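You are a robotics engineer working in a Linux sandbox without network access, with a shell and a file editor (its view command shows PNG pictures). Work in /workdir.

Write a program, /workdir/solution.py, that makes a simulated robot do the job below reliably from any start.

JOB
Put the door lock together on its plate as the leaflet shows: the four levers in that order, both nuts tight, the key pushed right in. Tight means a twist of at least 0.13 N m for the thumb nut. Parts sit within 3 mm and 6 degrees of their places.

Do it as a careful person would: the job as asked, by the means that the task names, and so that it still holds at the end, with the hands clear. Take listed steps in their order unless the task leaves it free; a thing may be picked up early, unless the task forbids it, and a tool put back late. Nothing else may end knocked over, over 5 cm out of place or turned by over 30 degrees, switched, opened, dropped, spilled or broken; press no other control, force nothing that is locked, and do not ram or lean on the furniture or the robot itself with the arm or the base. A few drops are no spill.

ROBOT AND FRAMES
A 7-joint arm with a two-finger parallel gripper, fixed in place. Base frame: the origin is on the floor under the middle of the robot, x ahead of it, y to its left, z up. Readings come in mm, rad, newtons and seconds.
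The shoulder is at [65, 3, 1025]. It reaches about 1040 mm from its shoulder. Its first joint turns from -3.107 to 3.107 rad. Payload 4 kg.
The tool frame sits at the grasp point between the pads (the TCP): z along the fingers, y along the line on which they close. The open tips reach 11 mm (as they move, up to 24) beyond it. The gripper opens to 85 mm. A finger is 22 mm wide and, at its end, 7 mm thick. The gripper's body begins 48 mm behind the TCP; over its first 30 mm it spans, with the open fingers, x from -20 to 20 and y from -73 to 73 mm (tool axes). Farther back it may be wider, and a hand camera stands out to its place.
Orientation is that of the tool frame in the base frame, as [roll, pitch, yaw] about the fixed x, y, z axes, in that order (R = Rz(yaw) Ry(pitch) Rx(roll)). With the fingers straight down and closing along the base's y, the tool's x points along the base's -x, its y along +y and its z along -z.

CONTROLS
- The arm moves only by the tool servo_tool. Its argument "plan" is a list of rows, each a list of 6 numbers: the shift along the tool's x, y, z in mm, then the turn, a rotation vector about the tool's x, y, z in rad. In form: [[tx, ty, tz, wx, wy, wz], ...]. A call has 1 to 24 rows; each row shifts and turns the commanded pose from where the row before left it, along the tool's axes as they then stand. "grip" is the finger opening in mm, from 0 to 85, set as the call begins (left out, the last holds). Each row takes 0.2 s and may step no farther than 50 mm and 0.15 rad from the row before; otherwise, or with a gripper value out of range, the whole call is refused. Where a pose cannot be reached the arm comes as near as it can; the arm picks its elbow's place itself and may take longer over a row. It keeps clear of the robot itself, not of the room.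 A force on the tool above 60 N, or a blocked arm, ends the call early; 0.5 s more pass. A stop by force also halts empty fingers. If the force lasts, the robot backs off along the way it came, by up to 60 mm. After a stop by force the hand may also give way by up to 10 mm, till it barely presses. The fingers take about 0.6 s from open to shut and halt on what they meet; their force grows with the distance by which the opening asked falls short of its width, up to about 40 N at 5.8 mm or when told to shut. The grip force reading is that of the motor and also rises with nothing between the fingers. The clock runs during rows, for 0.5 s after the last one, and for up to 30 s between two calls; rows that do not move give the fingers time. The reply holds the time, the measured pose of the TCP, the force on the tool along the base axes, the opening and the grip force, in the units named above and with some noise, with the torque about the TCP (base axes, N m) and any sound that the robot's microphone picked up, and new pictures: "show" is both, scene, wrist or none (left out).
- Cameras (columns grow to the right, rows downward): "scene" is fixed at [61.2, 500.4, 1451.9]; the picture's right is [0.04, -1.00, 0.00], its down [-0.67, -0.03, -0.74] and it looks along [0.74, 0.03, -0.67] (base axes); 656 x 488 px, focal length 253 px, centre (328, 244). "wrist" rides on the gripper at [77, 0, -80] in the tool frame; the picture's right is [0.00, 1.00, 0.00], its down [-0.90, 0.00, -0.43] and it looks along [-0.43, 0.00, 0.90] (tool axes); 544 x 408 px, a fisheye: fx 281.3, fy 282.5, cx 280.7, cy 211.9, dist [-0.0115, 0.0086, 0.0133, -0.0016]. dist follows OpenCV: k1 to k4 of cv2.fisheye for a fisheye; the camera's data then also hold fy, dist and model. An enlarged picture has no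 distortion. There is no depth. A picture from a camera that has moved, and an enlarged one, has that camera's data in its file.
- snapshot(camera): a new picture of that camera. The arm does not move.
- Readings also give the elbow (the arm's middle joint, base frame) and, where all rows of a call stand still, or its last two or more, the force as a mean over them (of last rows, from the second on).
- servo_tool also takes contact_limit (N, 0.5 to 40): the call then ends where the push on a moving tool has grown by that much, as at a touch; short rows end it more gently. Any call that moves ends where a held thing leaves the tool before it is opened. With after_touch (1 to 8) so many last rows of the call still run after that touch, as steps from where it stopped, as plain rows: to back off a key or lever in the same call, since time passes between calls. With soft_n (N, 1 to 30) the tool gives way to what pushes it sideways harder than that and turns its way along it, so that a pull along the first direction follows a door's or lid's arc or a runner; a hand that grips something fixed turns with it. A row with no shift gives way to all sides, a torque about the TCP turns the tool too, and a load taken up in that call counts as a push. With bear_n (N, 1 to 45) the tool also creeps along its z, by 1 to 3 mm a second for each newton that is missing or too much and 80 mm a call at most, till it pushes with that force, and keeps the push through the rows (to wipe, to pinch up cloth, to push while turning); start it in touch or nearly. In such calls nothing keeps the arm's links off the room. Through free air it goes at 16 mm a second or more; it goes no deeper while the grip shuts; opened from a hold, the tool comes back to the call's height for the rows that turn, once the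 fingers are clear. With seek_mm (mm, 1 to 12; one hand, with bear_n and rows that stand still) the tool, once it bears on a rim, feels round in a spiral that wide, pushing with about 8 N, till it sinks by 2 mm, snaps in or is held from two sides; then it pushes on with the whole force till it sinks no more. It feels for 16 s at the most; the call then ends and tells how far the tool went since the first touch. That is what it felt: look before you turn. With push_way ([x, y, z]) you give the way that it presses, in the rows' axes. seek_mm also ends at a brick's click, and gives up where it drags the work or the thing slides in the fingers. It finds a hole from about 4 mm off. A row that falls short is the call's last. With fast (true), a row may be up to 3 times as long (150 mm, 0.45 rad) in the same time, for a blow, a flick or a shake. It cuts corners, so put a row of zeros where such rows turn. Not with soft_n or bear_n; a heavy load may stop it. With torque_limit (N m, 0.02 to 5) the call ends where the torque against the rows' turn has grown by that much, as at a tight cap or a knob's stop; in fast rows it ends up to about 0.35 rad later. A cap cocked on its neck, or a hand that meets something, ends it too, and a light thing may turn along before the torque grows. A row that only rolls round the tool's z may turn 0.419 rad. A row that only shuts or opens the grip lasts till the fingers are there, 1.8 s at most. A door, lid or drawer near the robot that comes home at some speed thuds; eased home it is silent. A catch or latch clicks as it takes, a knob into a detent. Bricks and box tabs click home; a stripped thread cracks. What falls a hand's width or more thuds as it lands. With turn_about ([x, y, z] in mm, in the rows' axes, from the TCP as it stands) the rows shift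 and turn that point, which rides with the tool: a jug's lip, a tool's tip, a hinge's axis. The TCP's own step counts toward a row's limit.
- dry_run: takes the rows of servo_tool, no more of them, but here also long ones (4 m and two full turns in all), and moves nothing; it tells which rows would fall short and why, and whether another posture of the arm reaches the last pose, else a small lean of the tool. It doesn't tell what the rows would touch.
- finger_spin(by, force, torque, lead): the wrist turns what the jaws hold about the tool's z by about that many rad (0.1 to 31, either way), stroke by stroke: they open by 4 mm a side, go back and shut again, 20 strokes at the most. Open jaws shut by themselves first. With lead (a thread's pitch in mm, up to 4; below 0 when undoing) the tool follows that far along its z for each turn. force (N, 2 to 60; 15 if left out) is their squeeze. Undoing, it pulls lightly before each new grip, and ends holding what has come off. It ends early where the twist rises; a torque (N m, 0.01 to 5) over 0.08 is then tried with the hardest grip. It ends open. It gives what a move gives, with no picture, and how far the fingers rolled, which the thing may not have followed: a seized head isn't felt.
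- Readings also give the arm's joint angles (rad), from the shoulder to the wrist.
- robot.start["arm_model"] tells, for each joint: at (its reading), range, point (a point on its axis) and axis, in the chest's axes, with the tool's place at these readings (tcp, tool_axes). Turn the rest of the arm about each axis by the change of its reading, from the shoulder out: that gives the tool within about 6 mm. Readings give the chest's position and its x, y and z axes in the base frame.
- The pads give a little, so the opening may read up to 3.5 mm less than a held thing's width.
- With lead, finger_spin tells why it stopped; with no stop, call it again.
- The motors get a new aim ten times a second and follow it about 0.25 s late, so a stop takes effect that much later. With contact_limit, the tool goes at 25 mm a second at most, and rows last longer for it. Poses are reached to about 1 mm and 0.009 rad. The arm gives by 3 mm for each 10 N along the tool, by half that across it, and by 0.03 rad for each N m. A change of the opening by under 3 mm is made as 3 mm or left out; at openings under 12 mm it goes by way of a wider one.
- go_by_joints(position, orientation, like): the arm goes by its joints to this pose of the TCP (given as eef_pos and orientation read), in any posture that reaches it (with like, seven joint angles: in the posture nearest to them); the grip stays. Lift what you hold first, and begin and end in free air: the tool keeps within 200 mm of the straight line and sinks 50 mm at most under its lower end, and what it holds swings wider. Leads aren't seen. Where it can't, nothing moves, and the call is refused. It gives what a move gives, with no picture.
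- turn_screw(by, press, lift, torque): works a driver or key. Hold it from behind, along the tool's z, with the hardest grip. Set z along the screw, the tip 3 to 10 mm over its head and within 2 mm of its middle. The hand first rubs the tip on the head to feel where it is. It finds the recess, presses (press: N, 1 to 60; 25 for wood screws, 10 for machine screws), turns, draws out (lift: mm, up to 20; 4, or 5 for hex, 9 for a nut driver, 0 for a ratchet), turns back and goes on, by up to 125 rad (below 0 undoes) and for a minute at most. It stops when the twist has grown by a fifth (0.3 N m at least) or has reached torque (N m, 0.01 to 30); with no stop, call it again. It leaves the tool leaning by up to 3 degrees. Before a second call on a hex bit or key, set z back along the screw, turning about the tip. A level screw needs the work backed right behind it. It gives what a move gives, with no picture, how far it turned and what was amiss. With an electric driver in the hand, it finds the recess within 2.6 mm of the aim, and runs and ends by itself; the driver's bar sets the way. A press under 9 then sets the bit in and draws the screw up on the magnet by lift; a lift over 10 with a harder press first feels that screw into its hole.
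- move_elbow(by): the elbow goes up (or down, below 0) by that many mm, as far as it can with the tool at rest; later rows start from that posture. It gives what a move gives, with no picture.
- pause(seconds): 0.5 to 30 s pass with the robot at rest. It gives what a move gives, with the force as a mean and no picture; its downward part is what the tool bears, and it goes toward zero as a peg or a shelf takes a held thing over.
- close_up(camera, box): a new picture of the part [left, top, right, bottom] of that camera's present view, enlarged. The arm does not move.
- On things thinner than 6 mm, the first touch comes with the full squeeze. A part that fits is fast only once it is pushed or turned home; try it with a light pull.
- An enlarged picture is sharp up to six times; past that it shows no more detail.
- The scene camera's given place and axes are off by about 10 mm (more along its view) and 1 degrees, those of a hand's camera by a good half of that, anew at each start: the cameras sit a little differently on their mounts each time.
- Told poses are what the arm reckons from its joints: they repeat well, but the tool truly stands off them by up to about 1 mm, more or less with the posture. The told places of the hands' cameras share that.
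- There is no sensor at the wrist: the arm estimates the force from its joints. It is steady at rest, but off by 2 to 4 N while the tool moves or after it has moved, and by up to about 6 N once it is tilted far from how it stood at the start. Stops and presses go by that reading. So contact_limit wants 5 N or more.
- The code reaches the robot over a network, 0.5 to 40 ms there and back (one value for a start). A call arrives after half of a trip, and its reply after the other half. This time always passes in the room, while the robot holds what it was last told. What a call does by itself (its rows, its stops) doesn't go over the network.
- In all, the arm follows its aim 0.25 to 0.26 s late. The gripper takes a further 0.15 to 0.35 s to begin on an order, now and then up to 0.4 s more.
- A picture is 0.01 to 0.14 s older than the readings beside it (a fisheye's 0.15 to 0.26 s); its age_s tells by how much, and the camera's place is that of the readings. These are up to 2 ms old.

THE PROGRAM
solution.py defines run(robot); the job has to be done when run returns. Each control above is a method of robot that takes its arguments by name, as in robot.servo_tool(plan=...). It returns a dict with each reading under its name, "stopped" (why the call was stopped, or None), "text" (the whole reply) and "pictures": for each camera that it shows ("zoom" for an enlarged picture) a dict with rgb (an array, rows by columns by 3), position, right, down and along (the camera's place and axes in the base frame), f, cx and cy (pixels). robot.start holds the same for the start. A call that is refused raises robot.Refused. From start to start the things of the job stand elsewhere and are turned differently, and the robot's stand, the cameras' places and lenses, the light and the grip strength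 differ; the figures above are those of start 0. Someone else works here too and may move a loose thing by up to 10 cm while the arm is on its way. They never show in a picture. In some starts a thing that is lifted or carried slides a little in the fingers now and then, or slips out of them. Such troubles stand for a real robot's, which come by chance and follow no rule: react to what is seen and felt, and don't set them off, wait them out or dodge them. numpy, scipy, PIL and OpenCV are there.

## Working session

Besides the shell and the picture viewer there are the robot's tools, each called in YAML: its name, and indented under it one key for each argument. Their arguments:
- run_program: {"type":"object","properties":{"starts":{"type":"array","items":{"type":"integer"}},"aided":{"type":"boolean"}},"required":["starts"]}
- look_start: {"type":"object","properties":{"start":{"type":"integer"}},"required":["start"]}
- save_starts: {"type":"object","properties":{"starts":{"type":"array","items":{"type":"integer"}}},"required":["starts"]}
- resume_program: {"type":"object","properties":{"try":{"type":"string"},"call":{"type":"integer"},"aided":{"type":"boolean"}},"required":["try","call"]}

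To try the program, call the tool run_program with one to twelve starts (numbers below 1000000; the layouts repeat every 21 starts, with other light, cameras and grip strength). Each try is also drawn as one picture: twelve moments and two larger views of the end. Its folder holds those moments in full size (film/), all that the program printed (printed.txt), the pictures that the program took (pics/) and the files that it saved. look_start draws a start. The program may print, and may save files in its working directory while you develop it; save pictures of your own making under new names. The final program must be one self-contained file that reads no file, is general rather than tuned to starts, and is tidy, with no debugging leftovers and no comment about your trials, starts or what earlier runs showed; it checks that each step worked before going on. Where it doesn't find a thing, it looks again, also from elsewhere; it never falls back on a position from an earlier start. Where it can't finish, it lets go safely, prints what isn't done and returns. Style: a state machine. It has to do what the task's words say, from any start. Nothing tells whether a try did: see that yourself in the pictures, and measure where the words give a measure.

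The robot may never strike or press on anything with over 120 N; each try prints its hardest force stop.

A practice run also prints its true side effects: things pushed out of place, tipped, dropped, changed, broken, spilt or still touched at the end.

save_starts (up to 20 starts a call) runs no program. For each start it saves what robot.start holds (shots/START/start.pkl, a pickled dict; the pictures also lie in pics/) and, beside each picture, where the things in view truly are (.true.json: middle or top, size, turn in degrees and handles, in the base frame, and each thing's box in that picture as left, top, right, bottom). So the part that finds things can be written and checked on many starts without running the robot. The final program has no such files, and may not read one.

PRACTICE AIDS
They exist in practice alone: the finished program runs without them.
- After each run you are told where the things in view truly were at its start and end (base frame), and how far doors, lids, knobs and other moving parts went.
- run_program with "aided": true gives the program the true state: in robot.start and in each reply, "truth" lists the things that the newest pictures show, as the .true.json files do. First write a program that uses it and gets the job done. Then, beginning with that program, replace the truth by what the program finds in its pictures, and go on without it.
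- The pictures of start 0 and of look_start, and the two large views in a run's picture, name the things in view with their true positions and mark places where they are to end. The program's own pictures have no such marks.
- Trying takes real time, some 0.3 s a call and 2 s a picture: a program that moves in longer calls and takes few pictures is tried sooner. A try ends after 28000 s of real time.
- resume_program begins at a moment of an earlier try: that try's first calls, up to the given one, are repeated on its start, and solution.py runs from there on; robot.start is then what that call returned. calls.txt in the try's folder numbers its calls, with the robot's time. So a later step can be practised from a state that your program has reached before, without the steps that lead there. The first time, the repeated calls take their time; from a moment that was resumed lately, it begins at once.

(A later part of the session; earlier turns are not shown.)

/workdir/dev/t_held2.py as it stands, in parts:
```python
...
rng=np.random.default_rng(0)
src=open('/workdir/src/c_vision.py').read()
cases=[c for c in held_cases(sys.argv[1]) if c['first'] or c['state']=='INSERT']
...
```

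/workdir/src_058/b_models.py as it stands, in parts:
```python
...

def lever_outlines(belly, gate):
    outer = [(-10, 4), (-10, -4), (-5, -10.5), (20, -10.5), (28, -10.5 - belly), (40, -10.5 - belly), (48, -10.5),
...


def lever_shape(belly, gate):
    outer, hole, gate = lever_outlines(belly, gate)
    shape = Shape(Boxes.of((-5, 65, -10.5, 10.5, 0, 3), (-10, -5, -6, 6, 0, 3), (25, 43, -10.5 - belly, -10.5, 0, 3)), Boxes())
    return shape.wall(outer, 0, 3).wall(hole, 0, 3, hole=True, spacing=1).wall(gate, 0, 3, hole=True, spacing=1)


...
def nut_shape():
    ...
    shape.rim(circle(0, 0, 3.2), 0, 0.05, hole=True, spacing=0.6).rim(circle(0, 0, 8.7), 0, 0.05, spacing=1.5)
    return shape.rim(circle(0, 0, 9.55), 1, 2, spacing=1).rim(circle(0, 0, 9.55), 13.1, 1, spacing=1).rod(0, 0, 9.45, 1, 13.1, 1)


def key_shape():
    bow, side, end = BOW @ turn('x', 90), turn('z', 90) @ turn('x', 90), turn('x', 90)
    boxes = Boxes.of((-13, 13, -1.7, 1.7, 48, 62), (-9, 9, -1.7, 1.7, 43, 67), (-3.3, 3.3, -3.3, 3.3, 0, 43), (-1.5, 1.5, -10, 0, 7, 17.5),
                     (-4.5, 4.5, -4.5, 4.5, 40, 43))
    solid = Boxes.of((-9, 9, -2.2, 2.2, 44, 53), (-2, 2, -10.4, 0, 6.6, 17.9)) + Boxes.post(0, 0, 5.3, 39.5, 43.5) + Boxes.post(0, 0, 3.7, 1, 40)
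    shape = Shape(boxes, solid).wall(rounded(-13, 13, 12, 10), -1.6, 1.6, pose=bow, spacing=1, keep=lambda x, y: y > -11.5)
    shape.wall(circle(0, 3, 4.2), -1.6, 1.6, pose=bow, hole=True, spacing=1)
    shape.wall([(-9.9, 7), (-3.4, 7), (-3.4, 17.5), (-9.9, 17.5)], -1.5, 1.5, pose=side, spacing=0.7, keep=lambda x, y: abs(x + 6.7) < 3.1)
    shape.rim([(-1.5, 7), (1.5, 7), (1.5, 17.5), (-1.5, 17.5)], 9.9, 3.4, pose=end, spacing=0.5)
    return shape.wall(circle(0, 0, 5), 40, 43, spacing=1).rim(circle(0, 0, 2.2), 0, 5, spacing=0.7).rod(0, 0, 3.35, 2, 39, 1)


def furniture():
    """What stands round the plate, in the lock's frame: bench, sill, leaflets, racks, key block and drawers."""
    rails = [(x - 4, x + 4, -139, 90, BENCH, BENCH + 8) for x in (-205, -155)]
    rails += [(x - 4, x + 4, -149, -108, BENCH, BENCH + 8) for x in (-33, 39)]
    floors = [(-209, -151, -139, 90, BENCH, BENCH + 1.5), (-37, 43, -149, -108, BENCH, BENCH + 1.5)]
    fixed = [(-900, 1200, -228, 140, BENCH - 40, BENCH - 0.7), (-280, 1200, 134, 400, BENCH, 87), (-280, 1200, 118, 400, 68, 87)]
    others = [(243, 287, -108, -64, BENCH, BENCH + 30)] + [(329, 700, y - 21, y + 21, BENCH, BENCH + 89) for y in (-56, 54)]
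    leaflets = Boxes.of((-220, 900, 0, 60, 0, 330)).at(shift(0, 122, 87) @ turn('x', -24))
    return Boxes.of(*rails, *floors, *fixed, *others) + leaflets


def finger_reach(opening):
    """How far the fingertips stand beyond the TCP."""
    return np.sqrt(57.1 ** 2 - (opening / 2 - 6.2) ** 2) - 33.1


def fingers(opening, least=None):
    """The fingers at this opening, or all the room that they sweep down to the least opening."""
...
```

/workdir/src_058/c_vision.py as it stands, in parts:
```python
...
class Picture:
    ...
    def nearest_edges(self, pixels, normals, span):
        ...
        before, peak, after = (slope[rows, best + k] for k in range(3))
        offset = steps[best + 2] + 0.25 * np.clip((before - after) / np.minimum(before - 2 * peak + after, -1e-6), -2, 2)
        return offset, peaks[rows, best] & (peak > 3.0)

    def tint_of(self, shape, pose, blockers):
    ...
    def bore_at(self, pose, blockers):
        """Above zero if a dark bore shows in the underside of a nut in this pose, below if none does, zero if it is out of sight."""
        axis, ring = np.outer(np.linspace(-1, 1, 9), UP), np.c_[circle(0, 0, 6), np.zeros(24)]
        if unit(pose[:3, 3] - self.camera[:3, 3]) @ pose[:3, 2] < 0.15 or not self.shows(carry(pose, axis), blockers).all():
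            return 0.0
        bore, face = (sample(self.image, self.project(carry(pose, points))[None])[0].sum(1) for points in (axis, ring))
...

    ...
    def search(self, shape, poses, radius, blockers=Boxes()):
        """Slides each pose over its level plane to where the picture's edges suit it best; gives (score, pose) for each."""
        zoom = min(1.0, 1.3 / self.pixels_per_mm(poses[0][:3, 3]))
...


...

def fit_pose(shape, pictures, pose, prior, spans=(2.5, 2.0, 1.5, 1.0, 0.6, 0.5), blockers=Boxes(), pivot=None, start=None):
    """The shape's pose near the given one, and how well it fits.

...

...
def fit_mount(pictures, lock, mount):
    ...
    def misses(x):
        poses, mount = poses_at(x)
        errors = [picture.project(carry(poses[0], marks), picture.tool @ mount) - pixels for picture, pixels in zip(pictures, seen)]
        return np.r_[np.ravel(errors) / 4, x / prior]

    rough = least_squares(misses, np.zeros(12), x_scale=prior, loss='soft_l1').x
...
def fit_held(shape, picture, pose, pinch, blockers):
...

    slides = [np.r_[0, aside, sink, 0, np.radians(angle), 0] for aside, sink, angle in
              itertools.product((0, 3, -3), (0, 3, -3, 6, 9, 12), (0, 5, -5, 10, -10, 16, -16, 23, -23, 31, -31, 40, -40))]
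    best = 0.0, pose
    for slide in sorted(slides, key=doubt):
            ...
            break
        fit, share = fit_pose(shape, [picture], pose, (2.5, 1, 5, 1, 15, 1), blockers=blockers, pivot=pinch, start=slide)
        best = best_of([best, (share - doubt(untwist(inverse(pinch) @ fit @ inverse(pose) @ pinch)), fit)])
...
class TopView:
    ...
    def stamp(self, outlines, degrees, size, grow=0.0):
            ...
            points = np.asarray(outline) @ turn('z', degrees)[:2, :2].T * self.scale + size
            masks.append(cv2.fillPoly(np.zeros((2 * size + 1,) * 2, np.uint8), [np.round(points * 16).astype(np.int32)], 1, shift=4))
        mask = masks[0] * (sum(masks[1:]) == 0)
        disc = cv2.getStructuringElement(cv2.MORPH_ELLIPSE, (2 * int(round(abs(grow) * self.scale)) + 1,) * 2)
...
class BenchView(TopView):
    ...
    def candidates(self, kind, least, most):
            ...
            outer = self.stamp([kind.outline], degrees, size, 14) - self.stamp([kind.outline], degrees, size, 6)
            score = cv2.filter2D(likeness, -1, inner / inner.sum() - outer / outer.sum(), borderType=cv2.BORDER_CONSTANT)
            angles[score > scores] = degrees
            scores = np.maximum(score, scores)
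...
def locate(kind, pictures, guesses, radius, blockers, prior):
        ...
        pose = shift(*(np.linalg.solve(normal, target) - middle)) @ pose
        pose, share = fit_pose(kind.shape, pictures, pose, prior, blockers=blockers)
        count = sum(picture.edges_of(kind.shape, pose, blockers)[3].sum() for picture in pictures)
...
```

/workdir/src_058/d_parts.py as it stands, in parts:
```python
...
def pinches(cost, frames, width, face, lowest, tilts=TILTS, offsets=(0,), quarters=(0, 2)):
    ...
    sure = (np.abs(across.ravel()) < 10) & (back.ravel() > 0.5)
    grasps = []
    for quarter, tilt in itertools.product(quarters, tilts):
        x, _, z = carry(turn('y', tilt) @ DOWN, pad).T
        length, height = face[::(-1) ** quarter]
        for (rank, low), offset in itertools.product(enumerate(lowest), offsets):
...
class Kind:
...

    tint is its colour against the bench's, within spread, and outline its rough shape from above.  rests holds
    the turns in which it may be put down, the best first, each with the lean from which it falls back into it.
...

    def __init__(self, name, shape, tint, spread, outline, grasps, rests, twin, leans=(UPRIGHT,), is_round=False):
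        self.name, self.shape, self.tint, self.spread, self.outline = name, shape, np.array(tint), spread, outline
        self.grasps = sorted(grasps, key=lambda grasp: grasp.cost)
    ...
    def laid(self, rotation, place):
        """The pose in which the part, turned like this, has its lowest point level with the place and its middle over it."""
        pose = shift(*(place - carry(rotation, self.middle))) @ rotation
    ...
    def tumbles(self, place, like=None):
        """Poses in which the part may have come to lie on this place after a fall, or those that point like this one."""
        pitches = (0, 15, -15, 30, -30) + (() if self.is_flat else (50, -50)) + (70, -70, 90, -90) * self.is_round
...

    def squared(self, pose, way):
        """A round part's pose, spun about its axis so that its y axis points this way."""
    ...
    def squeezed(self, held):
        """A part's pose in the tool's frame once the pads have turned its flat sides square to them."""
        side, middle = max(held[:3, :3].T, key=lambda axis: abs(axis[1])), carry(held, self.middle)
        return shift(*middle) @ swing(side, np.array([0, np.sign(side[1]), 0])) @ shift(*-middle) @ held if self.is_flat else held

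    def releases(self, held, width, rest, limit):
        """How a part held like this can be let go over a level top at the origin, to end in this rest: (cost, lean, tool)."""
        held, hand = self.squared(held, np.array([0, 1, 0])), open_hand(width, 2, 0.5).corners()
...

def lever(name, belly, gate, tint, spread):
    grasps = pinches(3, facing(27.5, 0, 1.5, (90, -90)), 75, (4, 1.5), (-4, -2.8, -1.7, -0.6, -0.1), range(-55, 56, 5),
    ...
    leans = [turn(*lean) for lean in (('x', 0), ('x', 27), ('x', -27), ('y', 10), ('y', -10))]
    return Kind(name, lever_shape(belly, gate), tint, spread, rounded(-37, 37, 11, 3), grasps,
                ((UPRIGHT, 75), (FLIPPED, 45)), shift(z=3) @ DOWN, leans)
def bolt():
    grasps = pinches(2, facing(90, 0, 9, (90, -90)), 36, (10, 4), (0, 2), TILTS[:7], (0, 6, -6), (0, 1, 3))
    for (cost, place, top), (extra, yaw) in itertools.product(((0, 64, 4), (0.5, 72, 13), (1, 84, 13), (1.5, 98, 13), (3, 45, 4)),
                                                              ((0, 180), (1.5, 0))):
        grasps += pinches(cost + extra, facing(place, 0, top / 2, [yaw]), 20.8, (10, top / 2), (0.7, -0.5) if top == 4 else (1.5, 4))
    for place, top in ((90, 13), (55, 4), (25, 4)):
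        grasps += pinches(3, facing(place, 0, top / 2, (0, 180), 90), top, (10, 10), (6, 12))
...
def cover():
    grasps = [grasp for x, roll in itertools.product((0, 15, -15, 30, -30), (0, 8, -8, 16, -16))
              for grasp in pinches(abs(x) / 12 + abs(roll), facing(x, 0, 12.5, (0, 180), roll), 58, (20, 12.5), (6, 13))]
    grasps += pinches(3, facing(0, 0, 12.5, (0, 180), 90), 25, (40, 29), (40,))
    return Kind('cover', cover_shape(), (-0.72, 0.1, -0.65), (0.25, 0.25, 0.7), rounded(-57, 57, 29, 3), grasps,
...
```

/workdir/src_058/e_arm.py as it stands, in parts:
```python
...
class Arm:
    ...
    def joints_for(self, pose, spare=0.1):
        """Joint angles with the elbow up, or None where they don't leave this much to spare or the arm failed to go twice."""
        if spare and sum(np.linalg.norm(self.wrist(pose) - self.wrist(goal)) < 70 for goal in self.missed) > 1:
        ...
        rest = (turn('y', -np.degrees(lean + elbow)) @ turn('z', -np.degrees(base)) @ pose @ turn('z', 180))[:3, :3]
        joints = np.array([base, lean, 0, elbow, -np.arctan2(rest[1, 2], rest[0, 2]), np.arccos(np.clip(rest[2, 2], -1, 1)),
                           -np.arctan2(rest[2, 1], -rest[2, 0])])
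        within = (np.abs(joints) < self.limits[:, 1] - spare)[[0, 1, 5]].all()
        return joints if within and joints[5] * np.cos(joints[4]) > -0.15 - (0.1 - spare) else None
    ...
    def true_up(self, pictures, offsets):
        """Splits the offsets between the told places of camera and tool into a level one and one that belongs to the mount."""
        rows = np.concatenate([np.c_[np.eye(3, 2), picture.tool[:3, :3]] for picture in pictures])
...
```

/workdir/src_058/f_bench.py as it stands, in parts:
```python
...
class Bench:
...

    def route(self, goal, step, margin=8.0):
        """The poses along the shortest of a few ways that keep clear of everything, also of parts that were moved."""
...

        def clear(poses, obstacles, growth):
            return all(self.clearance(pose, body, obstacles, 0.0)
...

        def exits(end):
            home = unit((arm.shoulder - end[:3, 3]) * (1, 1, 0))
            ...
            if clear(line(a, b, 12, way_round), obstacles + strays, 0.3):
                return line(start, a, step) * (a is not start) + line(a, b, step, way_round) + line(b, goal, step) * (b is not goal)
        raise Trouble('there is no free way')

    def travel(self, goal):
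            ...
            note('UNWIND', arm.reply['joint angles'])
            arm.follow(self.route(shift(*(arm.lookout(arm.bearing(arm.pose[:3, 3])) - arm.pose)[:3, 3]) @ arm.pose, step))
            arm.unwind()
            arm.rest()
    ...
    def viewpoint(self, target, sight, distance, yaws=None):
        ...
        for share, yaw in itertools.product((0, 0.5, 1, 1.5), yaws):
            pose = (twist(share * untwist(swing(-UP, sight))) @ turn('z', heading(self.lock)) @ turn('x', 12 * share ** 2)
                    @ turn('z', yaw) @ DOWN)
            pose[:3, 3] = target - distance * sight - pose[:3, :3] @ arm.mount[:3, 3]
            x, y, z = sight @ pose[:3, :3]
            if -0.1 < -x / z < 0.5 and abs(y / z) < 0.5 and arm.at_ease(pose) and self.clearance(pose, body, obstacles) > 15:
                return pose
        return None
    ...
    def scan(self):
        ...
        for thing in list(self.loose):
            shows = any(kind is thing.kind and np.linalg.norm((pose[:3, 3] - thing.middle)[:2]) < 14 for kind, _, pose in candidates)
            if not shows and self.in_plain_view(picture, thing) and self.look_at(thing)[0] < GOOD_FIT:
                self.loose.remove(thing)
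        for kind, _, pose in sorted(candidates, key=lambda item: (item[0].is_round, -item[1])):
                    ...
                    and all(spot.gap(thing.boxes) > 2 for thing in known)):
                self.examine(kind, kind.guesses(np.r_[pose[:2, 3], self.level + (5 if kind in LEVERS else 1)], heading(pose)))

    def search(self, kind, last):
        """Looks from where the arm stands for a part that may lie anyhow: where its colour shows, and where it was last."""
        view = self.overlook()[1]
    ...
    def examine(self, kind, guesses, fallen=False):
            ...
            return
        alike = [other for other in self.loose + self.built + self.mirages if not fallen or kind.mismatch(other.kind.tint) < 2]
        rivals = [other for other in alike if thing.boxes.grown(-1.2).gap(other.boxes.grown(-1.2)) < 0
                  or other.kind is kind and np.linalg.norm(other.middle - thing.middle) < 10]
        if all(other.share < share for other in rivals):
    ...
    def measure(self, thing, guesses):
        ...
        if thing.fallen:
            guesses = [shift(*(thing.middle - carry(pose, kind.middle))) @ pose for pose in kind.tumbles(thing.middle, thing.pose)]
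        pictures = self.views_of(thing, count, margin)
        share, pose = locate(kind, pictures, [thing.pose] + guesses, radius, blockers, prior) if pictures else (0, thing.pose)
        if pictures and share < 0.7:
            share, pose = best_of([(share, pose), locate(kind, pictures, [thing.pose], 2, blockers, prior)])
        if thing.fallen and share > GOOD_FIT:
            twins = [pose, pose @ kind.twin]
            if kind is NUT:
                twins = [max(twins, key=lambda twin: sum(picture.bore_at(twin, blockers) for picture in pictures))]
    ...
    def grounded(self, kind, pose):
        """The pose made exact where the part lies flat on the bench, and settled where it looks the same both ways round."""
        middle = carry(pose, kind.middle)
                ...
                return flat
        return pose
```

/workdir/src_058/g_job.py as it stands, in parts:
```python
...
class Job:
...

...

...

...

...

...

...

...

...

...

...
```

```bash
cd /workdir && cat > /tmp/tidy1.py <<'E'
exec(open('/workdir/dev/sub.py').read())
f='b_models.py'
sub(f,'''    shape = Shape(Boxes.of((-5, 65, -10.5, 10.5, 0, 3), (-10, -5, -6, 6, 0, 3), (25, 43, -10.5 - belly, -10.5, 0, 3)), Boxes())
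    return shape.wall(outer, 0, 3).wall(hole, 0, 3, hole=True, spacing=1).wall(gate, 0, 3, hole=True, spacing=1)
''','''    boxes = Boxes.of((-5, 65, -10.5, 10.5, 0, 3), (-10, -5, -6, 6, 0, 3), (25, 43, -10.5 - belly, -10.5, 0, 3))
    shape = Shape(boxes, Boxes()).wall(np.array(outer), 0, 3)
    for outline in (circle(0, 0, 3.7), slot(gate, gate + 10, 3.5)):
        shape.wall(outline, 0, 3, hole=True, spacing=1)
    return shape
''')
between(f,'def lever_outlines','    boxes = Boxes.of((-5, 65','''def lever_shape(belly, gate):
    outer = [(-10, 4), (-10, -4), (-5, -10.5), (20, -10.5), (28, -10.5 - belly), (40, -10.5 - belly), (48, -10.5),
             (65, -10.5), (65, 10.5), (-5, 10.5)]
''')
sub(f,'''    return shape.rim(circle(0, 0, 9.55), 1, 2, spacing=1).rim(circle(0, 0, 9.55), 13.1, 1, spacing=1).rod(0, 0, 9.45, 1, 13.1, 1)
''','''    shape.rim(circle(0, 0, 9.55), 1, 2, spacing=1).rim(circle(0, 0, 9.55), 13.1, 1, spacing=1)
    return shape.rod(0, 0, 9.45, 1, 13.1, 1)
''')
between(f,'    boxes = Boxes.of((-13, 13, -1.7','def finger_reach','''    boxes = Boxes.of((-13, 13, -1.7, 1.7, 48, 62), (-9, 9, -1.7, 1.7, 43, 67), (-3.3, 3.3, -3.3, 3.3, 0, 43),
                     (-1.5, 1.5, -10, 0, 7, 17.5), (-4.5, 4.5, -4.5, 4.5, 40, 43))
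    solid = (Boxes.of((-9, 9, -2.2, 2.2, 44, 53), (-2, 2, -10.4, 0, 6.6, 17.9))
             + Boxes.post(0, 0, 5.3, 39.5, 43.5) + Boxes.post(0, 0, 3.7, 1, 40))
    shape, bit = Shape(boxes, solid), [(-9.9, 7), (-3.4, 7), (-3.4, 17.5), (-9.9, 17.5)]
    shape.wall(rounded(-13, 13, 12, 10), -1.6, 1.6, pose=bow, spacing=1, keep=lambda x, y: y > -11.5)
    shape.wall(circle(0, 3, 4.2), -1.6, 1.6, pose=bow, hole=True, spacing=1)
    shape.wall(bit, -1.5, 1.5, pose=side, spacing=0.7, keep=lambda x, y: abs(x + 6.7) < 3.1)
    shape.rim([(-1.5, 7), (1.5, 7), (1.5, 17.5), (-1.5, 17.5)], 9.9, 3.4, pose=end, spacing=0.5)
    shape.wall(circle(0, 0, 5), 40, 43, spacing=1).rim(circle(0, 0, 2.2), 0, 5, spacing=0.7)
    return shape.rod(0, 0, 3.35, 2, 39, 1)


def furniture():
    """What stands round the plate, in the lock's frame."""
    rails = [(x - 4, x + 4, -139, 90, BENCH, BENCH + 8) for x in (-205, -155)]
    rails += [(x - 4, x + 4, -149, -108, BENCH, BENCH + 8) for x in (-33, 39)]
    rack_floors = [(-209, -151, -139, 90, BENCH, BENCH + 1.5), (-37, 43, -149, -108, BENCH, BENCH + 1.5)]
    bench = (-900, 1200, -228, 140, BENCH - 40, BENCH - 0.7)
    wall, sill = (-280, 1200, 134, 400, BENCH, 87), (-280, 1200, 118, 400, 68, 87)
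    key_block = (243, 287, -108, -64, BENCH, BENCH + 30)
    drawers = [(329, 700, y - 21, y + 21, BENCH, BENCH + 89) for y in (-56, 54)]
    leaflets = Boxes.of((-220, 900, 0, 60, 0, 330)).at(shift(0, 122, 87) @ turn('x', -24))
    return Boxes.of(*rails, *rack_floors, bench, wall, sill, key_block, *drawers) + leaflets


''')
f='c_vision.py'
sub(f,'''        offset = steps[best + 2] + 0.25 * np.clip((before - after) / np.minimum(before - 2 * peak + after, -1e-6), -2, 2)
        return offset, peaks[rows, best] & (peak > 3.0)
''','''        fraction = np.clip((before - after) / np.minimum(before - 2 * peak + after, -1e-6), -2, 2)
        return steps[best + 2] + 0.25 * fraction, peaks[rows, best] & (peak > 3.0)
''')
sub(f,'"""Above zero if a dark bore shows in the underside of a nut in this pose, below if none does, zero if it is out of sight."""',
      '"""Above zero if the underside of a nut in this pose shows a dark bore, below if not, zero if it is hidden."""')
sub(f,'''        if unit(pose[:3, 3] - self.camera[:3, 3]) @ pose[:3, 2] < 0.15 or not self.shows(carry(pose, axis), blockers).all():
''','''        faced = unit(pose[:3, 3] - self.camera[:3, 3]) @ pose[:3, 2] >= 0.15
        if not faced or not self.shows(carry(pose, axis), blockers).all():
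''')
sub(f,'''"""Slides each pose over its level plane to where the picture's edges suit it best; gives (score, pose) for each."""''',
      '''"""Slides each pose over its level plane to where the picture's edges suit it best, as (score, pose)."""''')
sub(f,'''def fit_pose(shape, pictures, pose, prior, spans=(2.5, 2.0, 1.5, 1.0, 0.6, 0.5), blockers=Boxes(), pivot=None, start=None):''',
      '''def fit_pose(shape, pictures, pose, prior, blockers, spans=(2.5, 2.0, 1.5, 1.0, 0.6, 0.5), pivot=None, start=None):''')
sub(f,'''        errors = [picture.project(carry(poses[0], marks), picture.tool @ mount) - pixels for picture, pixels in zip(pictures, seen)]
''','''        errors = [picture.project(carry(poses[0], marks), picture.tool @ mount) - pixels
                  for picture, pixels in zip(pictures, seen)]
''')
sub(f,'''    slides = [np.r_[0, aside, sink, 0, np.radians(angle), 0] for aside, sink, angle in
              itertools.product((0, 3, -3), (0, 3, -3, 6, 9, 12), (0, 5, -5, 10, -10, 16, -16, 23, -23, 31, -31, 40, -40))]
''','''    swings = np.radians((0, 5, -5, 10, -10, 16, -16, 23, -23, 31, -31, 40, -40))
    slides = [np.r_[0, aside, sink, 0, angle, 0]
              for aside, sink, angle in itertools.product((0, 3, -3), (0, 3, -3, 6, 9, 12), swings)]
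''')
sub(f,'(2.5, 1, 5, 1, 15, 1), blockers=blockers, pivot','(2.5, 1, 5, 1, 15, 1), blockers, pivot')
sub(f,'pose, prior, blockers=blockers)','pose, prior, blockers)')
sub(f,'''            masks.append(cv2.fillPoly(np.zeros((2 * size + 1,) * 2, np.uint8), [np.round(points * 16).astype(np.int32)], 1, shift=4))
''','''            blank = np.zeros((2 * size + 1,) * 2, np.uint8)
            masks.append(cv2.fillPoly(blank, [np.round(points * 16).astype(np.int32)], 1, shift=4))
''')
sub(f,'''            score = cv2.filter2D(likeness, -1, inner / inner.sum() - outer / outer.sum(), borderType=cv2.BORDER_CONSTANT)
''','''            kernel = inner / inner.sum() - outer / outer.sum()
            score = cv2.filter2D(likeness, -1, kernel, borderType=cv2.BORDER_CONSTANT)
''')
f='d_parts.py'
sub(f,'"""The pose in which the part, turned like this, has its lowest point level with the place and its middle over it."""',
      '"""The pose of the part, turned like this, with its middle over the place and its lowest point at it."""')
between(f,'        """Poses in which the part may have come to lie','    def squared','''        """Poses in which the part may lie on this place after a fall; with like, only those that point that way."""
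        pitches = (0, 15, -15, 30, -30) + (() if self.is_flat else (50, -50)) + (70, -70, 90, -90) * self.is_round
        rolls = (0,) if self.is_round else (0, 15, -15, 30, -30, 60, -60, 90, -90, 120, -120, 150, -150, 180)
        turns = [turn('z', yaw) @ turn('y', pitch) @ turn('x', roll) @ (UPRIGHT if self.is_flat else LYING)
                 for pitch in pitches for roll in rolls
                 for yaw in np.arange(0, 360, 360 / np.ceil(0.65 * max(*self.size, 30) * np.cos(np.radians(pitch))))]
        length = 0 if self.is_flat else 2
        return [self.laid(rotation, place) for rotation in turns
                if like is None or abs(rotation[:3, length] @ like[:3, length]) > 0.82]

''')
sub(f,'''        side, middle = max(held[:3, :3].T, key=lambda axis: abs(axis[1])), carry(held, self.middle)
        return shift(*middle) @ swing(side, np.array([0, np.sign(side[1]), 0])) @ shift(*-middle) @ held if self.is_flat else held
''','''        if not self.is_flat:
            return held
        side, middle = max(held[:3, :3].T, key=lambda axis: abs(axis[1])), carry(held, self.middle)
        return shift(*middle) @ swing(side, np.array([0, np.sign(side[1]), 0])) @ shift(*-middle) @ held
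''')
sub(f,'"""How a part held like this can be let go over a level top at the origin, to end in this rest: (cost, lean, tool)."""',
      '"""Ways to let a held part go over a level top at the origin, to end in this rest: (cost, lean, tool)."""')
between(f,'    for (cost, place, top), (extra, yaw)','    for place, top in ((90, 13)','''    for cost, place, top in ((0, 64, 4), (0.5, 72, 13), (1, 84, 13), (1.5, 98, 13), (3, 45, 4)):
        lowest = (0.7, -0.5) if top == 4 else (1.5, 4)
        for extra, yaw in ((0, 180), (1.5, 0)):
            grasps += pinches(cost + extra, facing(place, 0, top / 2, [yaw]), 20.8, (10, top / 2), lowest)
''')
between(f,'    grasps = [grasp for x, roll in','    grasps += pinches(3, facing(0, 0, 12.5','''    grasps = []
    for x, roll in itertools.product((0, 15, -15, 30, -30), (0, 8, -8, 16, -16)):
        grasps += pinches(abs(x) / 12 + abs(roll), facing(x, 0, 12.5, (0, 180), roll), 58, (20, 12.5), (6, 13))
''')
f='e_arm.py'
sub(f,'''"""Joint angles with the elbow up, or None where they don't leave this much to spare or the arm failed to go twice."""''',
      '''"""Joint angles with the elbow up; None where they leave less to spare or where the arm fell short twice."""''')
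sub(f,'''        joints = np.array([base, lean, 0, elbow, -np.arctan2(rest[1, 2], rest[0, 2]), np.arccos(np.clip(rest[2, 2], -1, 1)),
                           -np.arctan2(rest[2, 1], -rest[2, 0])])
''','''        joints = np.array([base, lean, 0, elbow, -np.arctan2(rest[1, 2], rest[0, 2]),
                           np.arccos(np.clip(rest[2, 2], -1, 1)), -np.arctan2(rest[2, 1], -rest[2, 0])])
''')
sub(f,'"""Splits the offsets between the told places of camera and tool into a level one and one that belongs to the mount."""',
      '"""Splits the offsets between the told places of camera and tool into a level one and one of the mount."""')
f='f_bench.py'
between(f,'        def clear(poses, obstacles, growth):','        def exits','''        def needed(pose, growth):
            return min([margin] + [least + growth * np.linalg.norm(pose[:3, 3] - end[:3, 3]) for end, least in ends])

        def clear(poses, obstacles, growth):
            return all(self.clearance(pose, body, obstacles, 0.0) >= needed(pose, growth) for pose in poses[::-1])

''')
sub(f,'''                return line(start, a, step) * (a is not start) + line(a, b, step, way_round) + line(b, goal, step) * (b is not goal)
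''','''                leaving, arriving = line(start, a, step) * (a is not start), line(b, goal, step) * (b is not goal)
                return leaving + line(a, b, step, way_round) + arriving
''')
sub(f,'''            arm.follow(self.route(shift(*(arm.lookout(arm.bearing(arm.pose[:3, 3])) - arm.pose)[:3, 3]) @ arm.pose, step))
''','''            lookout = arm.lookout(arm.bearing(arm.pose[:3, 3]))
            arm.follow(self.route(shift(*(lookout - arm.pose)[:3, 3]) @ arm.pose, step))
''')
sub(f,'''            pose = (twist(share * untwist(swing(-UP, sight))) @ turn('z', heading(self.lock)) @ turn('x', 12 * share ** 2)
                    @ turn('z', yaw) @ DOWN)
''','''            pose = (twist(share * untwist(swing(-UP, sight))) @ turn('z', heading(self.lock))
                    @ turn('x', 12 * share ** 2) @ turn('z', yaw) @ DOWN)
''')
sub(f,'''            if -0.1 < -x / z < 0.5 and abs(y / z) < 0.5 and arm.at_ease(pose) and self.clearance(pose, body, obstacles) > 15:
''','''            in_view = -0.1 < -x / z < 0.5 and abs(y / z) < 0.5
            if in_view and arm.at_ease(pose) and self.clearance(pose, body, obstacles) > 15:
''')
sub(f,'''            shows = any(kind is thing.kind and np.linalg.norm((pose[:3, 3] - thing.middle)[:2]) < 14 for kind, _, pose in candidates)
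''','''            shows = any(kind is thing.kind and np.linalg.norm((pose[:3, 3] - thing.middle)[:2]) < 14
                        for kind, _, pose in candidates)
''')
sub(f,'''                self.examine(kind, kind.guesses(np.r_[pose[:2, 3], self.level + (5 if kind in LEVERS else 1)], heading(pose)))
''','''                place = np.r_[pose[:2, 3], self.level + (5 if kind in LEVERS else 1)]
                self.examine(kind, kind.guesses(place, heading(pose)))
''')
sub(f,'"""Looks from where the arm stands for a part that may lie anyhow: where its colour shows, and where it was last."""',
      '"""Looks from here for a part that may lie anyhow: where its colour shows, and where it was last."""')
sub(f,'''        alike = [other for other in self.loose + self.built + self.mirages if not fallen or kind.mismatch(other.kind.tint) < 2]
''','''        alike = [other for other in self.loose + self.built + self.mirages
                 if not fallen or kind.mismatch(other.kind.tint) < 2]
''')
sub(f,'''            guesses = [shift(*(thing.middle - carry(pose, kind.middle))) @ pose for pose in kind.tumbles(thing.middle, thing.pose)]
        pictures = self.views_of(thing, count, margin)
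        share, pose = locate(kind, pictures, [thing.pose] + guesses, radius, blockers, prior) if pictures else (0, thing.pose)
        if pictures and share < 0.7:
            share, pose = best_of([(share, pose), locate(kind, pictures, [thing.pose], 2, blockers, prior)])
''','''            guesses = [shift(*(thing.middle - carry(pose, kind.middle))) @ pose
                       for pose in kind.tumbles(thing.middle, thing.pose)]
        pictures, share, pose = self.views_of(thing, count, margin), 0, thing.pose
        if pictures:
            share, pose = locate(kind, pictures, [thing.pose] + guesses, radius, blockers, prior)
            if share < 0.7:
                share, pose = best_of([(share, pose), locate(kind, pictures, [thing.pose], 2, blockers, prior)])
''')
sub(f,'"""The pose made exact where the part lies flat on the bench, and settled where it looks the same both ways round."""',
      '"""The pose made exact where the part lies flat on the bench, and chosen where it looks the same both ways."""')
sub(f,'''            if angle_between(up, UP) < (6 if kind.is_round else 2.5) and abs(carry(flat, kind.middle)[2] - middle[2]) < 1.3:
''','''            level = angle_between(up, UP) < (6 if kind.is_round else 2.5)
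            if level and abs(carry(flat, kind.middle)[2] - middle[2]) < 1.3:
''')
f='g_job.py'
sub(f,'''            for _, pose in (found for error in (0, -20, 20) for found in plate_candidates(overview, PLATE_HEIGHT + error)):
''','''            heights = PLATE_HEIGHT + np.array([0, -20, 20])
            for _, pose in (found for height in heights for found in plate_candidates(overview, height)):
''')
sub(f,'''            pose = bench.viewpoint(carry(bench.lock, np.array([x, -50, BENCH])), (-0.05, 0.05), 300, (0, 180, 30, 150, 90))
''','''            place = carry(bench.lock, np.array([x, -50, BENCH]))
            pose = bench.viewpoint(place, (-0.05, 0.05), 300, (0, 180, 30, 150, 90))
''')
sub(f,'"""Looks for a part that fell or is missing: in its seat, where it was taken from, and then all over the bench."""',
      '"""Looks for a part that fell or is missing: in its seat, where it was taken from, then all over the bench."""')
sub(f,'''        for lift, seat in itertools.product(np.arange(*step.lifts, 0.7), seats or [step.seat @ turn('z', yaw) for yaw in yaws]):
''','''        seats = seats or [step.seat @ turn('z', yaw) for yaw in yaws]
        for lift, seat in itertools.product(np.arange(*step.lifts, 0.7), seats):
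''')
sub(f,'''        return [pose for pose in poses if all(self.bench.clearance(raised(pose, height), SHUT_HAND, obstacles) > 0 for height in (0, 25))]
''','''        return [pose for pose in poses if self.bench.fits(SHUT_HAND, (pose, raised(pose, 25)), obstacles)]
''')
sub('f_bench.py','''    def route(self''','''    def fits(self, body, poses, obstacles):
        """Whether the arm reaches all these poses, with the body clear of the obstacles."""
        return all(self.clearance(pose, body, obstacles) > 0 for pose in poses)

    def route(self''')
sub(f,'''            if all(bench.clearance(tool, hand, obstacles) > 0 for tool in tools):
''','''            if bench.fits(hand, tools, obstacles):
''')
sub(f,'"""The ways on which the part, pressed at this point, can slide over its floor, each with how awkward it and its end are."""',
      '"""The ways on which the part, pressed at this point, can slide over its floor, as (awkwardness, way)."""')
sub(f,'''        least, begin = min(self.part.kind.shape.boxes.at(pose).gap(walls), 2), carry(inverse(lock) @ pose, self.part.kind.middle)[:2]
''','''        kind = self.part.kind
        least, begin = min(kind.shape.boxes.at(pose).gap(walls), 2), carry(inverse(lock) @ pose, kind.middle)[:2]
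''')
sub(f,'moved = Thing(self.part.kind, shift(*way[-1]) @ pose)','moved = Thing(kind, shift(*way[-1]) @ pose)')
sub(f,'''                    heapq.heappush(queue, (effort + np.hypot(dx, dy) * (2 - room / 15) / 100, cells + ((x + dx, y + dy),)))
''','''                    extra = np.hypot(dx, dy) * (2 - room / 15) / 100
                    heapq.heappush(queue, (effort + extra, cells + ((x + dx, y + dy),)))
''')
sub(f,'''"""How to slide a part to where it is easier to take: the tool's pose on it and the shifts on the way, or None."""''',
      '''"""How to slide a part to where it is easier to take: the tool's pose on it and the way, or None."""''')
sub(f,'''        points = face.centres + (np.mgrid[-1:1:41j, -1:1:11j, :1].reshape(3, -1).T * (face.halves - 2.5)) @ face.axes[0].T
''','''        grid = np.mgrid[-1:1:41j, -1:1:11j, :1].reshape(3, -1).T
        points = face.centres + (grid * (face.halves - 2.5)) @ face.axes[0].T
''')
sub(f,'''                tool = next((tool for tool in tools if all(bench.clearance(shift(*move) @ tool, SHUT_HAND, obstacles) > 0 for move in way)), None)
''','''                tool = next((tool for tool in tools
                             if bench.fits(SHUT_HAND, (shift(*move) @ tool for move in way), obstacles)), None)
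''')
sub(f,'''                    best = min(best, (min(self.choose_grasp(part)[0], 60) + score - slides[0][0], (tool, way)), key=lambda item: item[0])
''','''                    total = min(self.choose_grasp(part)[0], 60) + score - slides[0][0]
                    best = min(best, (total, (tool, way)), key=lambda item: item[0])
''')
sub(f,'"""A last look at the part from close by; a poor one is overruled once the part was found in the same place again."""',
      '"""A last look at the part from close by; a poor one is overruled once the part was found there again."""')
sub(f,'''            arm.move(self.tool_for(max((inverse(bench.lock @ self.seat) @ part.pose)[2, 3], 0) + 1), 1, contact_limit=15)
''','''            proud = max((inverse(bench.lock @ self.seat) @ part.pose)[2, 3], 0)
            arm.move(self.tool_for(proud + 1), 1, contact_limit=15)
''')
sub(f,'''        lift = next((height for height in (12, 20, 28, 36) if part.boxes.at(shift(z=height)).gap(bench.obstacles()) > 3), 44)
''','''        obstacles = bench.obstacles()
        lift = next((height for height in (12, 20, 28, 36) if part.boxes.at(shift(z=height)).gap(obstacles) > 3), 44)
''')
sub(f,'''                         if all(bench.clearance(raised(spot @ tool, height), hand, obstacles) > 0 for height in (0, 20)))
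''','''                         if bench.fits(hand, (spot @ tool, raised(spot @ tool, 20)), obstacles))
''')
sub(f,'''        share, seen = best_of(fit_held(carried.kind.shape, picture, arm.pose @ carried.pose @ turn('z', roll), pinch, self.bench.blockers())
                              for roll in rolls)
''','''        guesses, blockers = [arm.pose @ carried.pose @ turn('z', roll) for roll in rolls], self.bench.blockers()
        share, seen = best_of(fit_held(carried.kind.shape, picture, guess, pinch, blockers) for guess in guesses)
''')
sub(f,'(1, 1, 0.3, 0.05, 0.05, 0.2), (1.5, 1, 0.6, 0.5), blockers)','(1, 1, 0.3, 0.05, 0.05, 0.2), blockers, (1.5, 1, 0.6, 0.5))')
sub(f,'"""Pushes the key down onto the plate, leaning a trace toward its bit so that it does not rock when it is let go."""',
      '"""Pushes the key down onto the plate, leaning a trace toward its bit so that it stands when it is let go."""')
# a line on what each state does
sub(f,'    def find_plate(self):\n','    def find_plate(self):\n        """Looks out at one bearing after another until the plate shows."""\n')
sub(f,'    def survey(self):\n','    def survey(self):\n        """Goes along the bench and notes the loose parts."""\n')
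sub(f,'    def locate(self):\n','    def locate(self):\n        """Measures the part that comes next, and plans how to take it or to slide it free first."""\n')
sub(f,'    def release(self):\n','    def release(self):\n        """Opens the fingers and draws them back."""\n')
sub(f,'    def align(self):\n','    def align(self):\n        """Brings the part over its seat, and measures both until they are in line."""\n')
sub(f,'    def insert(self):\n','    def insert(self):\n        """Lowers the part gently into its seat; a further attempt aims a trace to one side."""\n')
sub(f,'    def next_step(self, part):\n','    def next_step(self, part):\n        """Counts the part as built in and goes on with the leaflet."""\n')
E
python3 /tmp/tidy1.py && grep -n "lever_outlines\|fit_pose(" src/*.py dev/*.py | cut -c1-150; python3 dev/final.py /tmp/final1.py; awk 'length>120 {print NR": "$0}' /tmp/final1.py; wc -l /tmp/final1.py
```

```text
src/c_vision.py:167:def fit_pose(shape, pictures, pose, prior, blockers, spans=(2.5, 2.0, 1.5, 1.0, 0.6, 0.5), pivot=None, start=None):
src/c_vision.py:219:        fit, share = fit_pose(shape, [picture], pose, (2.5, 1, 5, 1, 15, 1), blockers, pivot=pinch, start=slide)
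src/c_vision.py:332:        pose, share = fit_pose(kind.shape, pictures, pose, prior, blockers)
src/g_job.py:438:        pose, share = fit_pose(shape, [picture], bench.lock, (1, 1, 0.3, 0.05, 0.05, 0.2), blockers, (1.5, 1, 0.6, 0.5))
dev/t_a.py:20:    old,_=fit_pose(NUT.shape,ps,old,(1,1,1,2,2,2)); o=[]
dev/t_b.py:6:        if len(ps)==2: f,s=fit_pose(sh,ps,pose,(3,3,3,12,8,4)); A.append([s,(f-pose)[2,3],angle_between(f[:3,2],UP)])
dev/t_b.py:8:            pin=ps[0].tool@shift(z=finger_reach(19)-4); f,s=fit_pose(sh,ps,pose,(1.5,1.5,1.5,2,3,2),pivot=pin); B.append([s,*(untwist(inv
dev/t_cal.py:10:        f,s=fit_pose(PLATE,[p],lock,(2,2,.01,.01,.01,.01),(2,1,.6,.5)); out.append(np.r_[untwist(inverse(lock)@f)[:2],s])
dev/t_held1.py:9:        fit,share=fit_pose(k.shape,[p],pose,prior,blockers=c['blockers'],pivot=pinch)
dev/t_held3.py:7:    f,s=fit_pose(k.shape,[p],pose,(1,1,4,1,10,1),blockers=c['blockers'],pivot=pinch)
dev/t_key.py:14:    pose,s=fit_pose(KEY.shape,ps,pose,(3,3,3,12,12,12)); print(s,pose[2,:3],pose[2,3]-lock[2,3]-BENCH)
dev/t_key2.py:5:pose,s=fit_pose(KEY.shape,ps,pose,(3,3,3,12,12,12)); print(s,pose[2,:3])
dev/t_key3.py:5:        q,s=fit_pose(KEY.shape,ps,pose@turn('z',a),(3,3,3,12,12,12)); out.append('%.2f up%+.2f n%d'%(s,-q[2,1],sum(p.edges_of(KEY.shap
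dev/t_key3.py:14:    q,s=fit_pose(KEY.shape,ps,pose,(2,2,2,3,3,3),blockers=bl); res[tag].append(np.r_[s,untwist(inverse(pose)@q)*(1,1,1,57,57,57)])
dev/t_s.py:10:    f,s=fit_pose(PLATE,[p],r[0][1],(5,5,3,.3,.3,3),(3,2,1.5,1)); print(untwist(inverse(lock)@f),s)
dev/t_tune.py:16:            it[1],s=fit_pose(sh,it[0],it[1],(2,2,2,3,3,3),(1,.6,.5)); S.append(s)
dev/t_tune.py:17:            V+=[(q,fit_pose(sh,[q],it[1],(.5,.5,.05,.05,.05,.05),(.8,.5))[0]) for q in it[0]]
1931 /tmp/final1.py
```

```bash
cd /workdir && cat dev/t_why.py | head -30; cat > dev/lint.py <<'E'
import ast, sys, builtins, collections
src = open(sys.argv[1]).read(); tree = ast.parse(src)
loads = collections.Counter(n.id for n in ast.walk(tree) if isinstance(n, ast.Name) and isinstance(n.ctx, ast.Load))
attrs = collections.Counter(n.attr for n in ast.walk(tree) if isinstance(n, ast.Attribute) and isinstance(n.ctx, ast.Load))
stored = {n.id for n in ast.walk(tree) if isinstance(n, ast.Name) and isinstance(n.ctx, ast.Store)} | {n.arg for n in ast.walk(tree) if isinstance(n, ast.arg)} | {n.name for n in ast.walk(tree) if isinstance(n, (ast.FunctionDef, ast.ClassDef, ast.ExceptHandler))} | {(a.asname or a.name) for n in ast.walk(tree) if isinstance(n, (ast.Import, ast.ImportFrom)) for a in n.names}
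print('undefined', [k for k in loads if k not in stored and not hasattr(builtins, k)])
print('unused defs', [n.name for n in ast.walk(tree) if isinstance(n, (ast.FunctionDef, ast.ClassDef)) and not loads[n.name] and not attrs[n.name] and not n.name.startswith('__')])
print('unused globals', [t.id for n in tree.body if isinstance(n, ast.Assign) for t in ast.walk(n) if isinstance(t, ast.Name) and isinstance(t.ctx, ast.Store) and not loads[t.id]])
print('unused imports', [(a.asname or a.name) for n in ast.walk(tree) if isinstance(n, (ast.Import, ast.ImportFrom)) for a in n.names if not loads[a.asname or a.name]])
print('unused attrs', {n.attr for n in ast.walk(tree) if isinstance(n, ast.Attribute) and isinstance(n.ctx, ast.Store) and not attrs[n.attr]})
top = {t.id for n in tree.body if isinstance(n, ast.Assign) for t in ast.walk(n) if isinstance(t, ast.Name)} | {n.name for n in tree.body if isinstance(n, (ast.FunctionDef, ast.ClassDef))} | {(a.asname or a.name) for n in tree.body if isinstance(n, (ast.Import, ast.ImportFrom)) for a in n.names}
funcs = [n for n in tree.body if isinstance(n, ast.FunctionDef)] + [m for c in tree.body if isinstance(c, ast.ClassDef) for m in c.body if isinstance(m, ast.FunctionDef)]
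for f in funcs:
    l = {n.id for n in ast.walk(f) if isinstance(n, ast.Name) and isinstance(n.ctx, ast.Load)}
    s = {n.id for n in ast.walk(f) if isinstance(n, ast.Name) and isinstance(n.ctx, ast.Store)} | {n.arg for n in ast.walk(f) if isinstance(n, ast.arg)} | {n.name for n in ast.walk(f) if isinstance(n, (ast.FunctionDef, ast.ExceptHandler)) and n is not f}
    if s - l - {'_', 'self'}: print('unused in', f.name, s - l - {'_', 'self'})
    und = {k for k in l if k not in s and k not in top and not hasattr(builtins, k)}
    if und: print('UNDEFINED in', f.name, und)
    if s & top: print('shadows in', f.name, s & top)
E
python3 dev/lint.py /tmp/final1.py
```

```text
exec(open('/workdir/dev/t_grasp.py').read().split("if __name__")[0])
job=job_at(*sys.argv[1].split(':')); b=job.bench; part=job.part; ob=b.obstacles(part)
print(b.show(part.pose), 'shoulder', carry(inverse(b.lock), job.arm.shoulder))
rows=[]
for g in part.kind.grasps:
    tool=part.pose@g.pose; lean=angle_between(tool[:3,2],-UP)
    if lean>62: continue
    reach=all(job.arm.joints_for(tool@shift(z=-k)) is not None for k in (0,55))
    hand=padded_hand(min(85,max(g.width+5,14)),g.width,0.8)
    gaps=[hand.at(tool@shift(z=-k)).gap(ob) for k in (0,25,55)]
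    h=hand.at(tool); worst=min(((h.part([i]).gap(ob.part([j])),i,j) for i in range(len(h.centres)) for j in range(len(ob.centres))))if min(gaps)>-3 else None
    rows.append((min(gaps),reach,round(lean),g.width,round(g.cost,1),b.show(tool),worst))
rows.sort(key=lambda r:-r[0])
for r in rows[:10]: print(r)
undefined []
unused defs ['find_plate', 'calibrate', 'survey', 'hunt', 'pick', 'align', 'insert', 'tighten', 'press', 'release', 'check', 'recover', 'finish']
unused globals []
unused imports []
unused attrs set()
shadows in raised {'height'}
shadows in line {'step'}
shadows in plate_shape {'stud'}
unused in bolt_shape {'y'}
shadows in cover_shape {'stud'}
shadows in key_shape {'side'}
shadows in fit_edges {'step'}
shadows in plate_candidates {'height'}
shadows in locate {'kind'}
shadows in pinches {'height'}
shadows in lever {'tint'}
shadows in rim {'side'}
shadows in edges {'side'}
shadows in candidates {'kind'}
shadows in __init__ {'tint'}
shadows in squeezed {'side'}
shadows in __init__ {'kind'}
shadows in move {'step'}
shadows in unwind {'height', 'side'}
shadows in close_up {'side'}
shadows in route {'step', 'height'}
shadows in travel {'step'}
shadows in scan {'kind'}
shadows in search {'kind'}
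shadows in ground {'height'}
shadows in wanted {'step', 'kind'}
shadows in things {'kind'}
shadows in missing {'kind'}
shadows in coloured {'kind'}
shadows in examine {'kind'}
shadows in measure {'kind'}
shadows in confirm {'kind'}
shadows in grounded {'kind'}
shadows in find_plate {'height'}
shadows in calibrate {'side'}
shadows in hunt {'kind'}
shadows in locate {'kind'}
shadows in seating {'step', 'height'}
shadows in sequel {'kind'}
shadows in pressing {'side'}
shadows in slides {'kind'}
shadows in pick {'height'}
shadows in free_spots {'kind'}
shadows in choose_spot {'kind'}
shadows in tool_for {'height'}
shadows in misfit {'height'}
shadows in insert {'step'}
shadows in is_done {'kind'}
shadows in next_step {'step'}
shadows in recover {'height'}
shadows in finish {'step'}
```

```bash
cd /workdir && python3 - <<'E'
exec(open('/workdir/dev/sub.py').read())
f='d_parts.py'
sub(f,'    tint is its colour against the bench','    colour is its tint against the bench')
sub(f,'def __init__(self, name, shape, tint, spread, outline, grasps, rests, twin, leans=(UPRIGHT,), is_round=False):','def __init__(self, name, shape, colour, spread, outline, grasps, rests, twin, leans=(UPRIGHT,), is_round=False):')
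sub(f,'name, shape, np.array(tint), spread, outline','name, shape, np.array(colour), spread, outline')
sub(f,'def lever(name, belly, gate, tint, spread):','def lever(name, belly, gate, colour, spread):')
sub(f,'lever_shape(belly, gate), tint, spread','lever_shape(belly, gate), colour, spread')
E
python3 dev/final.py /tmp/final1.py; awk 'length>120 {print NR": "$0}' /tmp/final1.py; cat dev/t_grasp.py | head -24; cat dev/lib.py | head -30
```

```text
# t_grasp.py run call STATE : what choose_grasp says in that state
exec(open('/workdir/dev/lib.py').read())
import time
def job_at(run,call,state):
    d=pickle.load(open(sorted(glob.glob(f'/workdir/runs/{run}/state_{int(call):03d}_{state}.pkl'))[0],'rb'))
    n=run.split('start')[1]
    class R: start=pickle.load(open(sorted(glob.glob(f'/workdir/runs/*_start{n}/state_000*.pkl'))[-1],'rb'))['start']
    job=Job(R); b=job.bench; job.arm.mount=d['mount']; b.settle_on(d['lock']); job.arm.pose=d['pose']; job.arm.opening=d['opening']; b.wood=d.get('wood')
    b.loose=[Thing(KIND[k],*p) for k,*p in d['loose']]; b.built=[Thing(KIND[k],p,np.inf) for k,p in d['built']]
    b.carried=d['carried'] and Thing(KIND[d['carried'][0]],d['carried'][1]); vars(job).update(d['rest']); job.part=None if d['part'] is None else b.loose[d['part']]
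    return job
if __name__=='__main__':
  for a in sys.argv[1:]:
    job=job_at(*a.split(':')); t=time.time(); c,g,o=job.choose_grasp(job.part); b=job.bench
    print(a,b.show(job.part.pose),round(c,1),g and (b.show(b.lock@g.pose),g.width,round(g.cost,1),o,'lean',round(angle_between((job.part.pose@g.pose)[:3,2],-UP)),bool(job.seating(inverse(g.pose),g.width))),round(time.time()-t,1))
import glob, pickle, sys, json, os
for _f in sorted(glob.glob('/workdir/src/[a-z]_*.py')): exec(compile(open(_f).read(), _f, 'exec'))
np.set_printoptions(precision=2, suppress=True, linewidth=170)
class Fake:
    def __init__(s, n): s.start = pickle.load(open(f'/workdir/shots/{n}/start.pkl', 'rb'))
def tile(ims, cols, out='/workdir/dev/t1.png'):
    W=max(i.shape[1] for i in ims); H=max(i.shape[0] for i in ims)
    ims=[cv2.copyMakeBorder(i,0,H-i.shape[0],0,W-i.shape[1],cv2.BORDER_CONSTANT) for i in ims]
    while len(ims)%cols: ims.append(np.zeros_like(ims[0]))
    cv2.imwrite(out,np.vstack([np.hstack(ims[i:i+cols]) for i in range(0,len(ims),cols)]))
def overlay(pic, items=(), text='', gamma=1.0):
    im=(255*(pic.rgb[:,:,::-1]/255.)**gamma).astype(np.uint8).copy()
    for it in items:
        shape,pose=it[:2]; col=it[2] if len(it)>2 else (0,0,255)
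        pts,_,_,o=pic.edges_of(shape,pose,Boxes())
        for q,k in zip(pic.project(carry(pose,pts)),o): cv2.circle(im,(int(q[0]*16),int(q[1]*16)),14,col if k else (255,255,0),-1,cv2.LINE_AA,4)
    cv2.putText(im,text,(4,16),0,.5,(255,255,255),1,cv2.LINE_AA)
    return im
def load(n, run=None):
    f=sorted(glob.glob(f'/workdir/runs/{run or "0??"}_start{n}/data.pkl'))[-1]
    d=pickle.load(open(f,'rb'))
    for k in ('cal','survey'): d[k]=[Picture(a,b,c,d['mount']) for a,b,c in d[k]]
    return d
def note(*a): print(*[round(float(x), 2) if isinstance(x, (float, np.floating)) else x for x in a])
def keep(*a): pass
def truth(*a): return ''
KIND={k.name:k for k in KINDS}
def kept(f):
    tag,k,ps,pose=pickle.load(open(f,'rb')); return tag,KIND.get(k),[Picture(*p) for p in ps],pose
```

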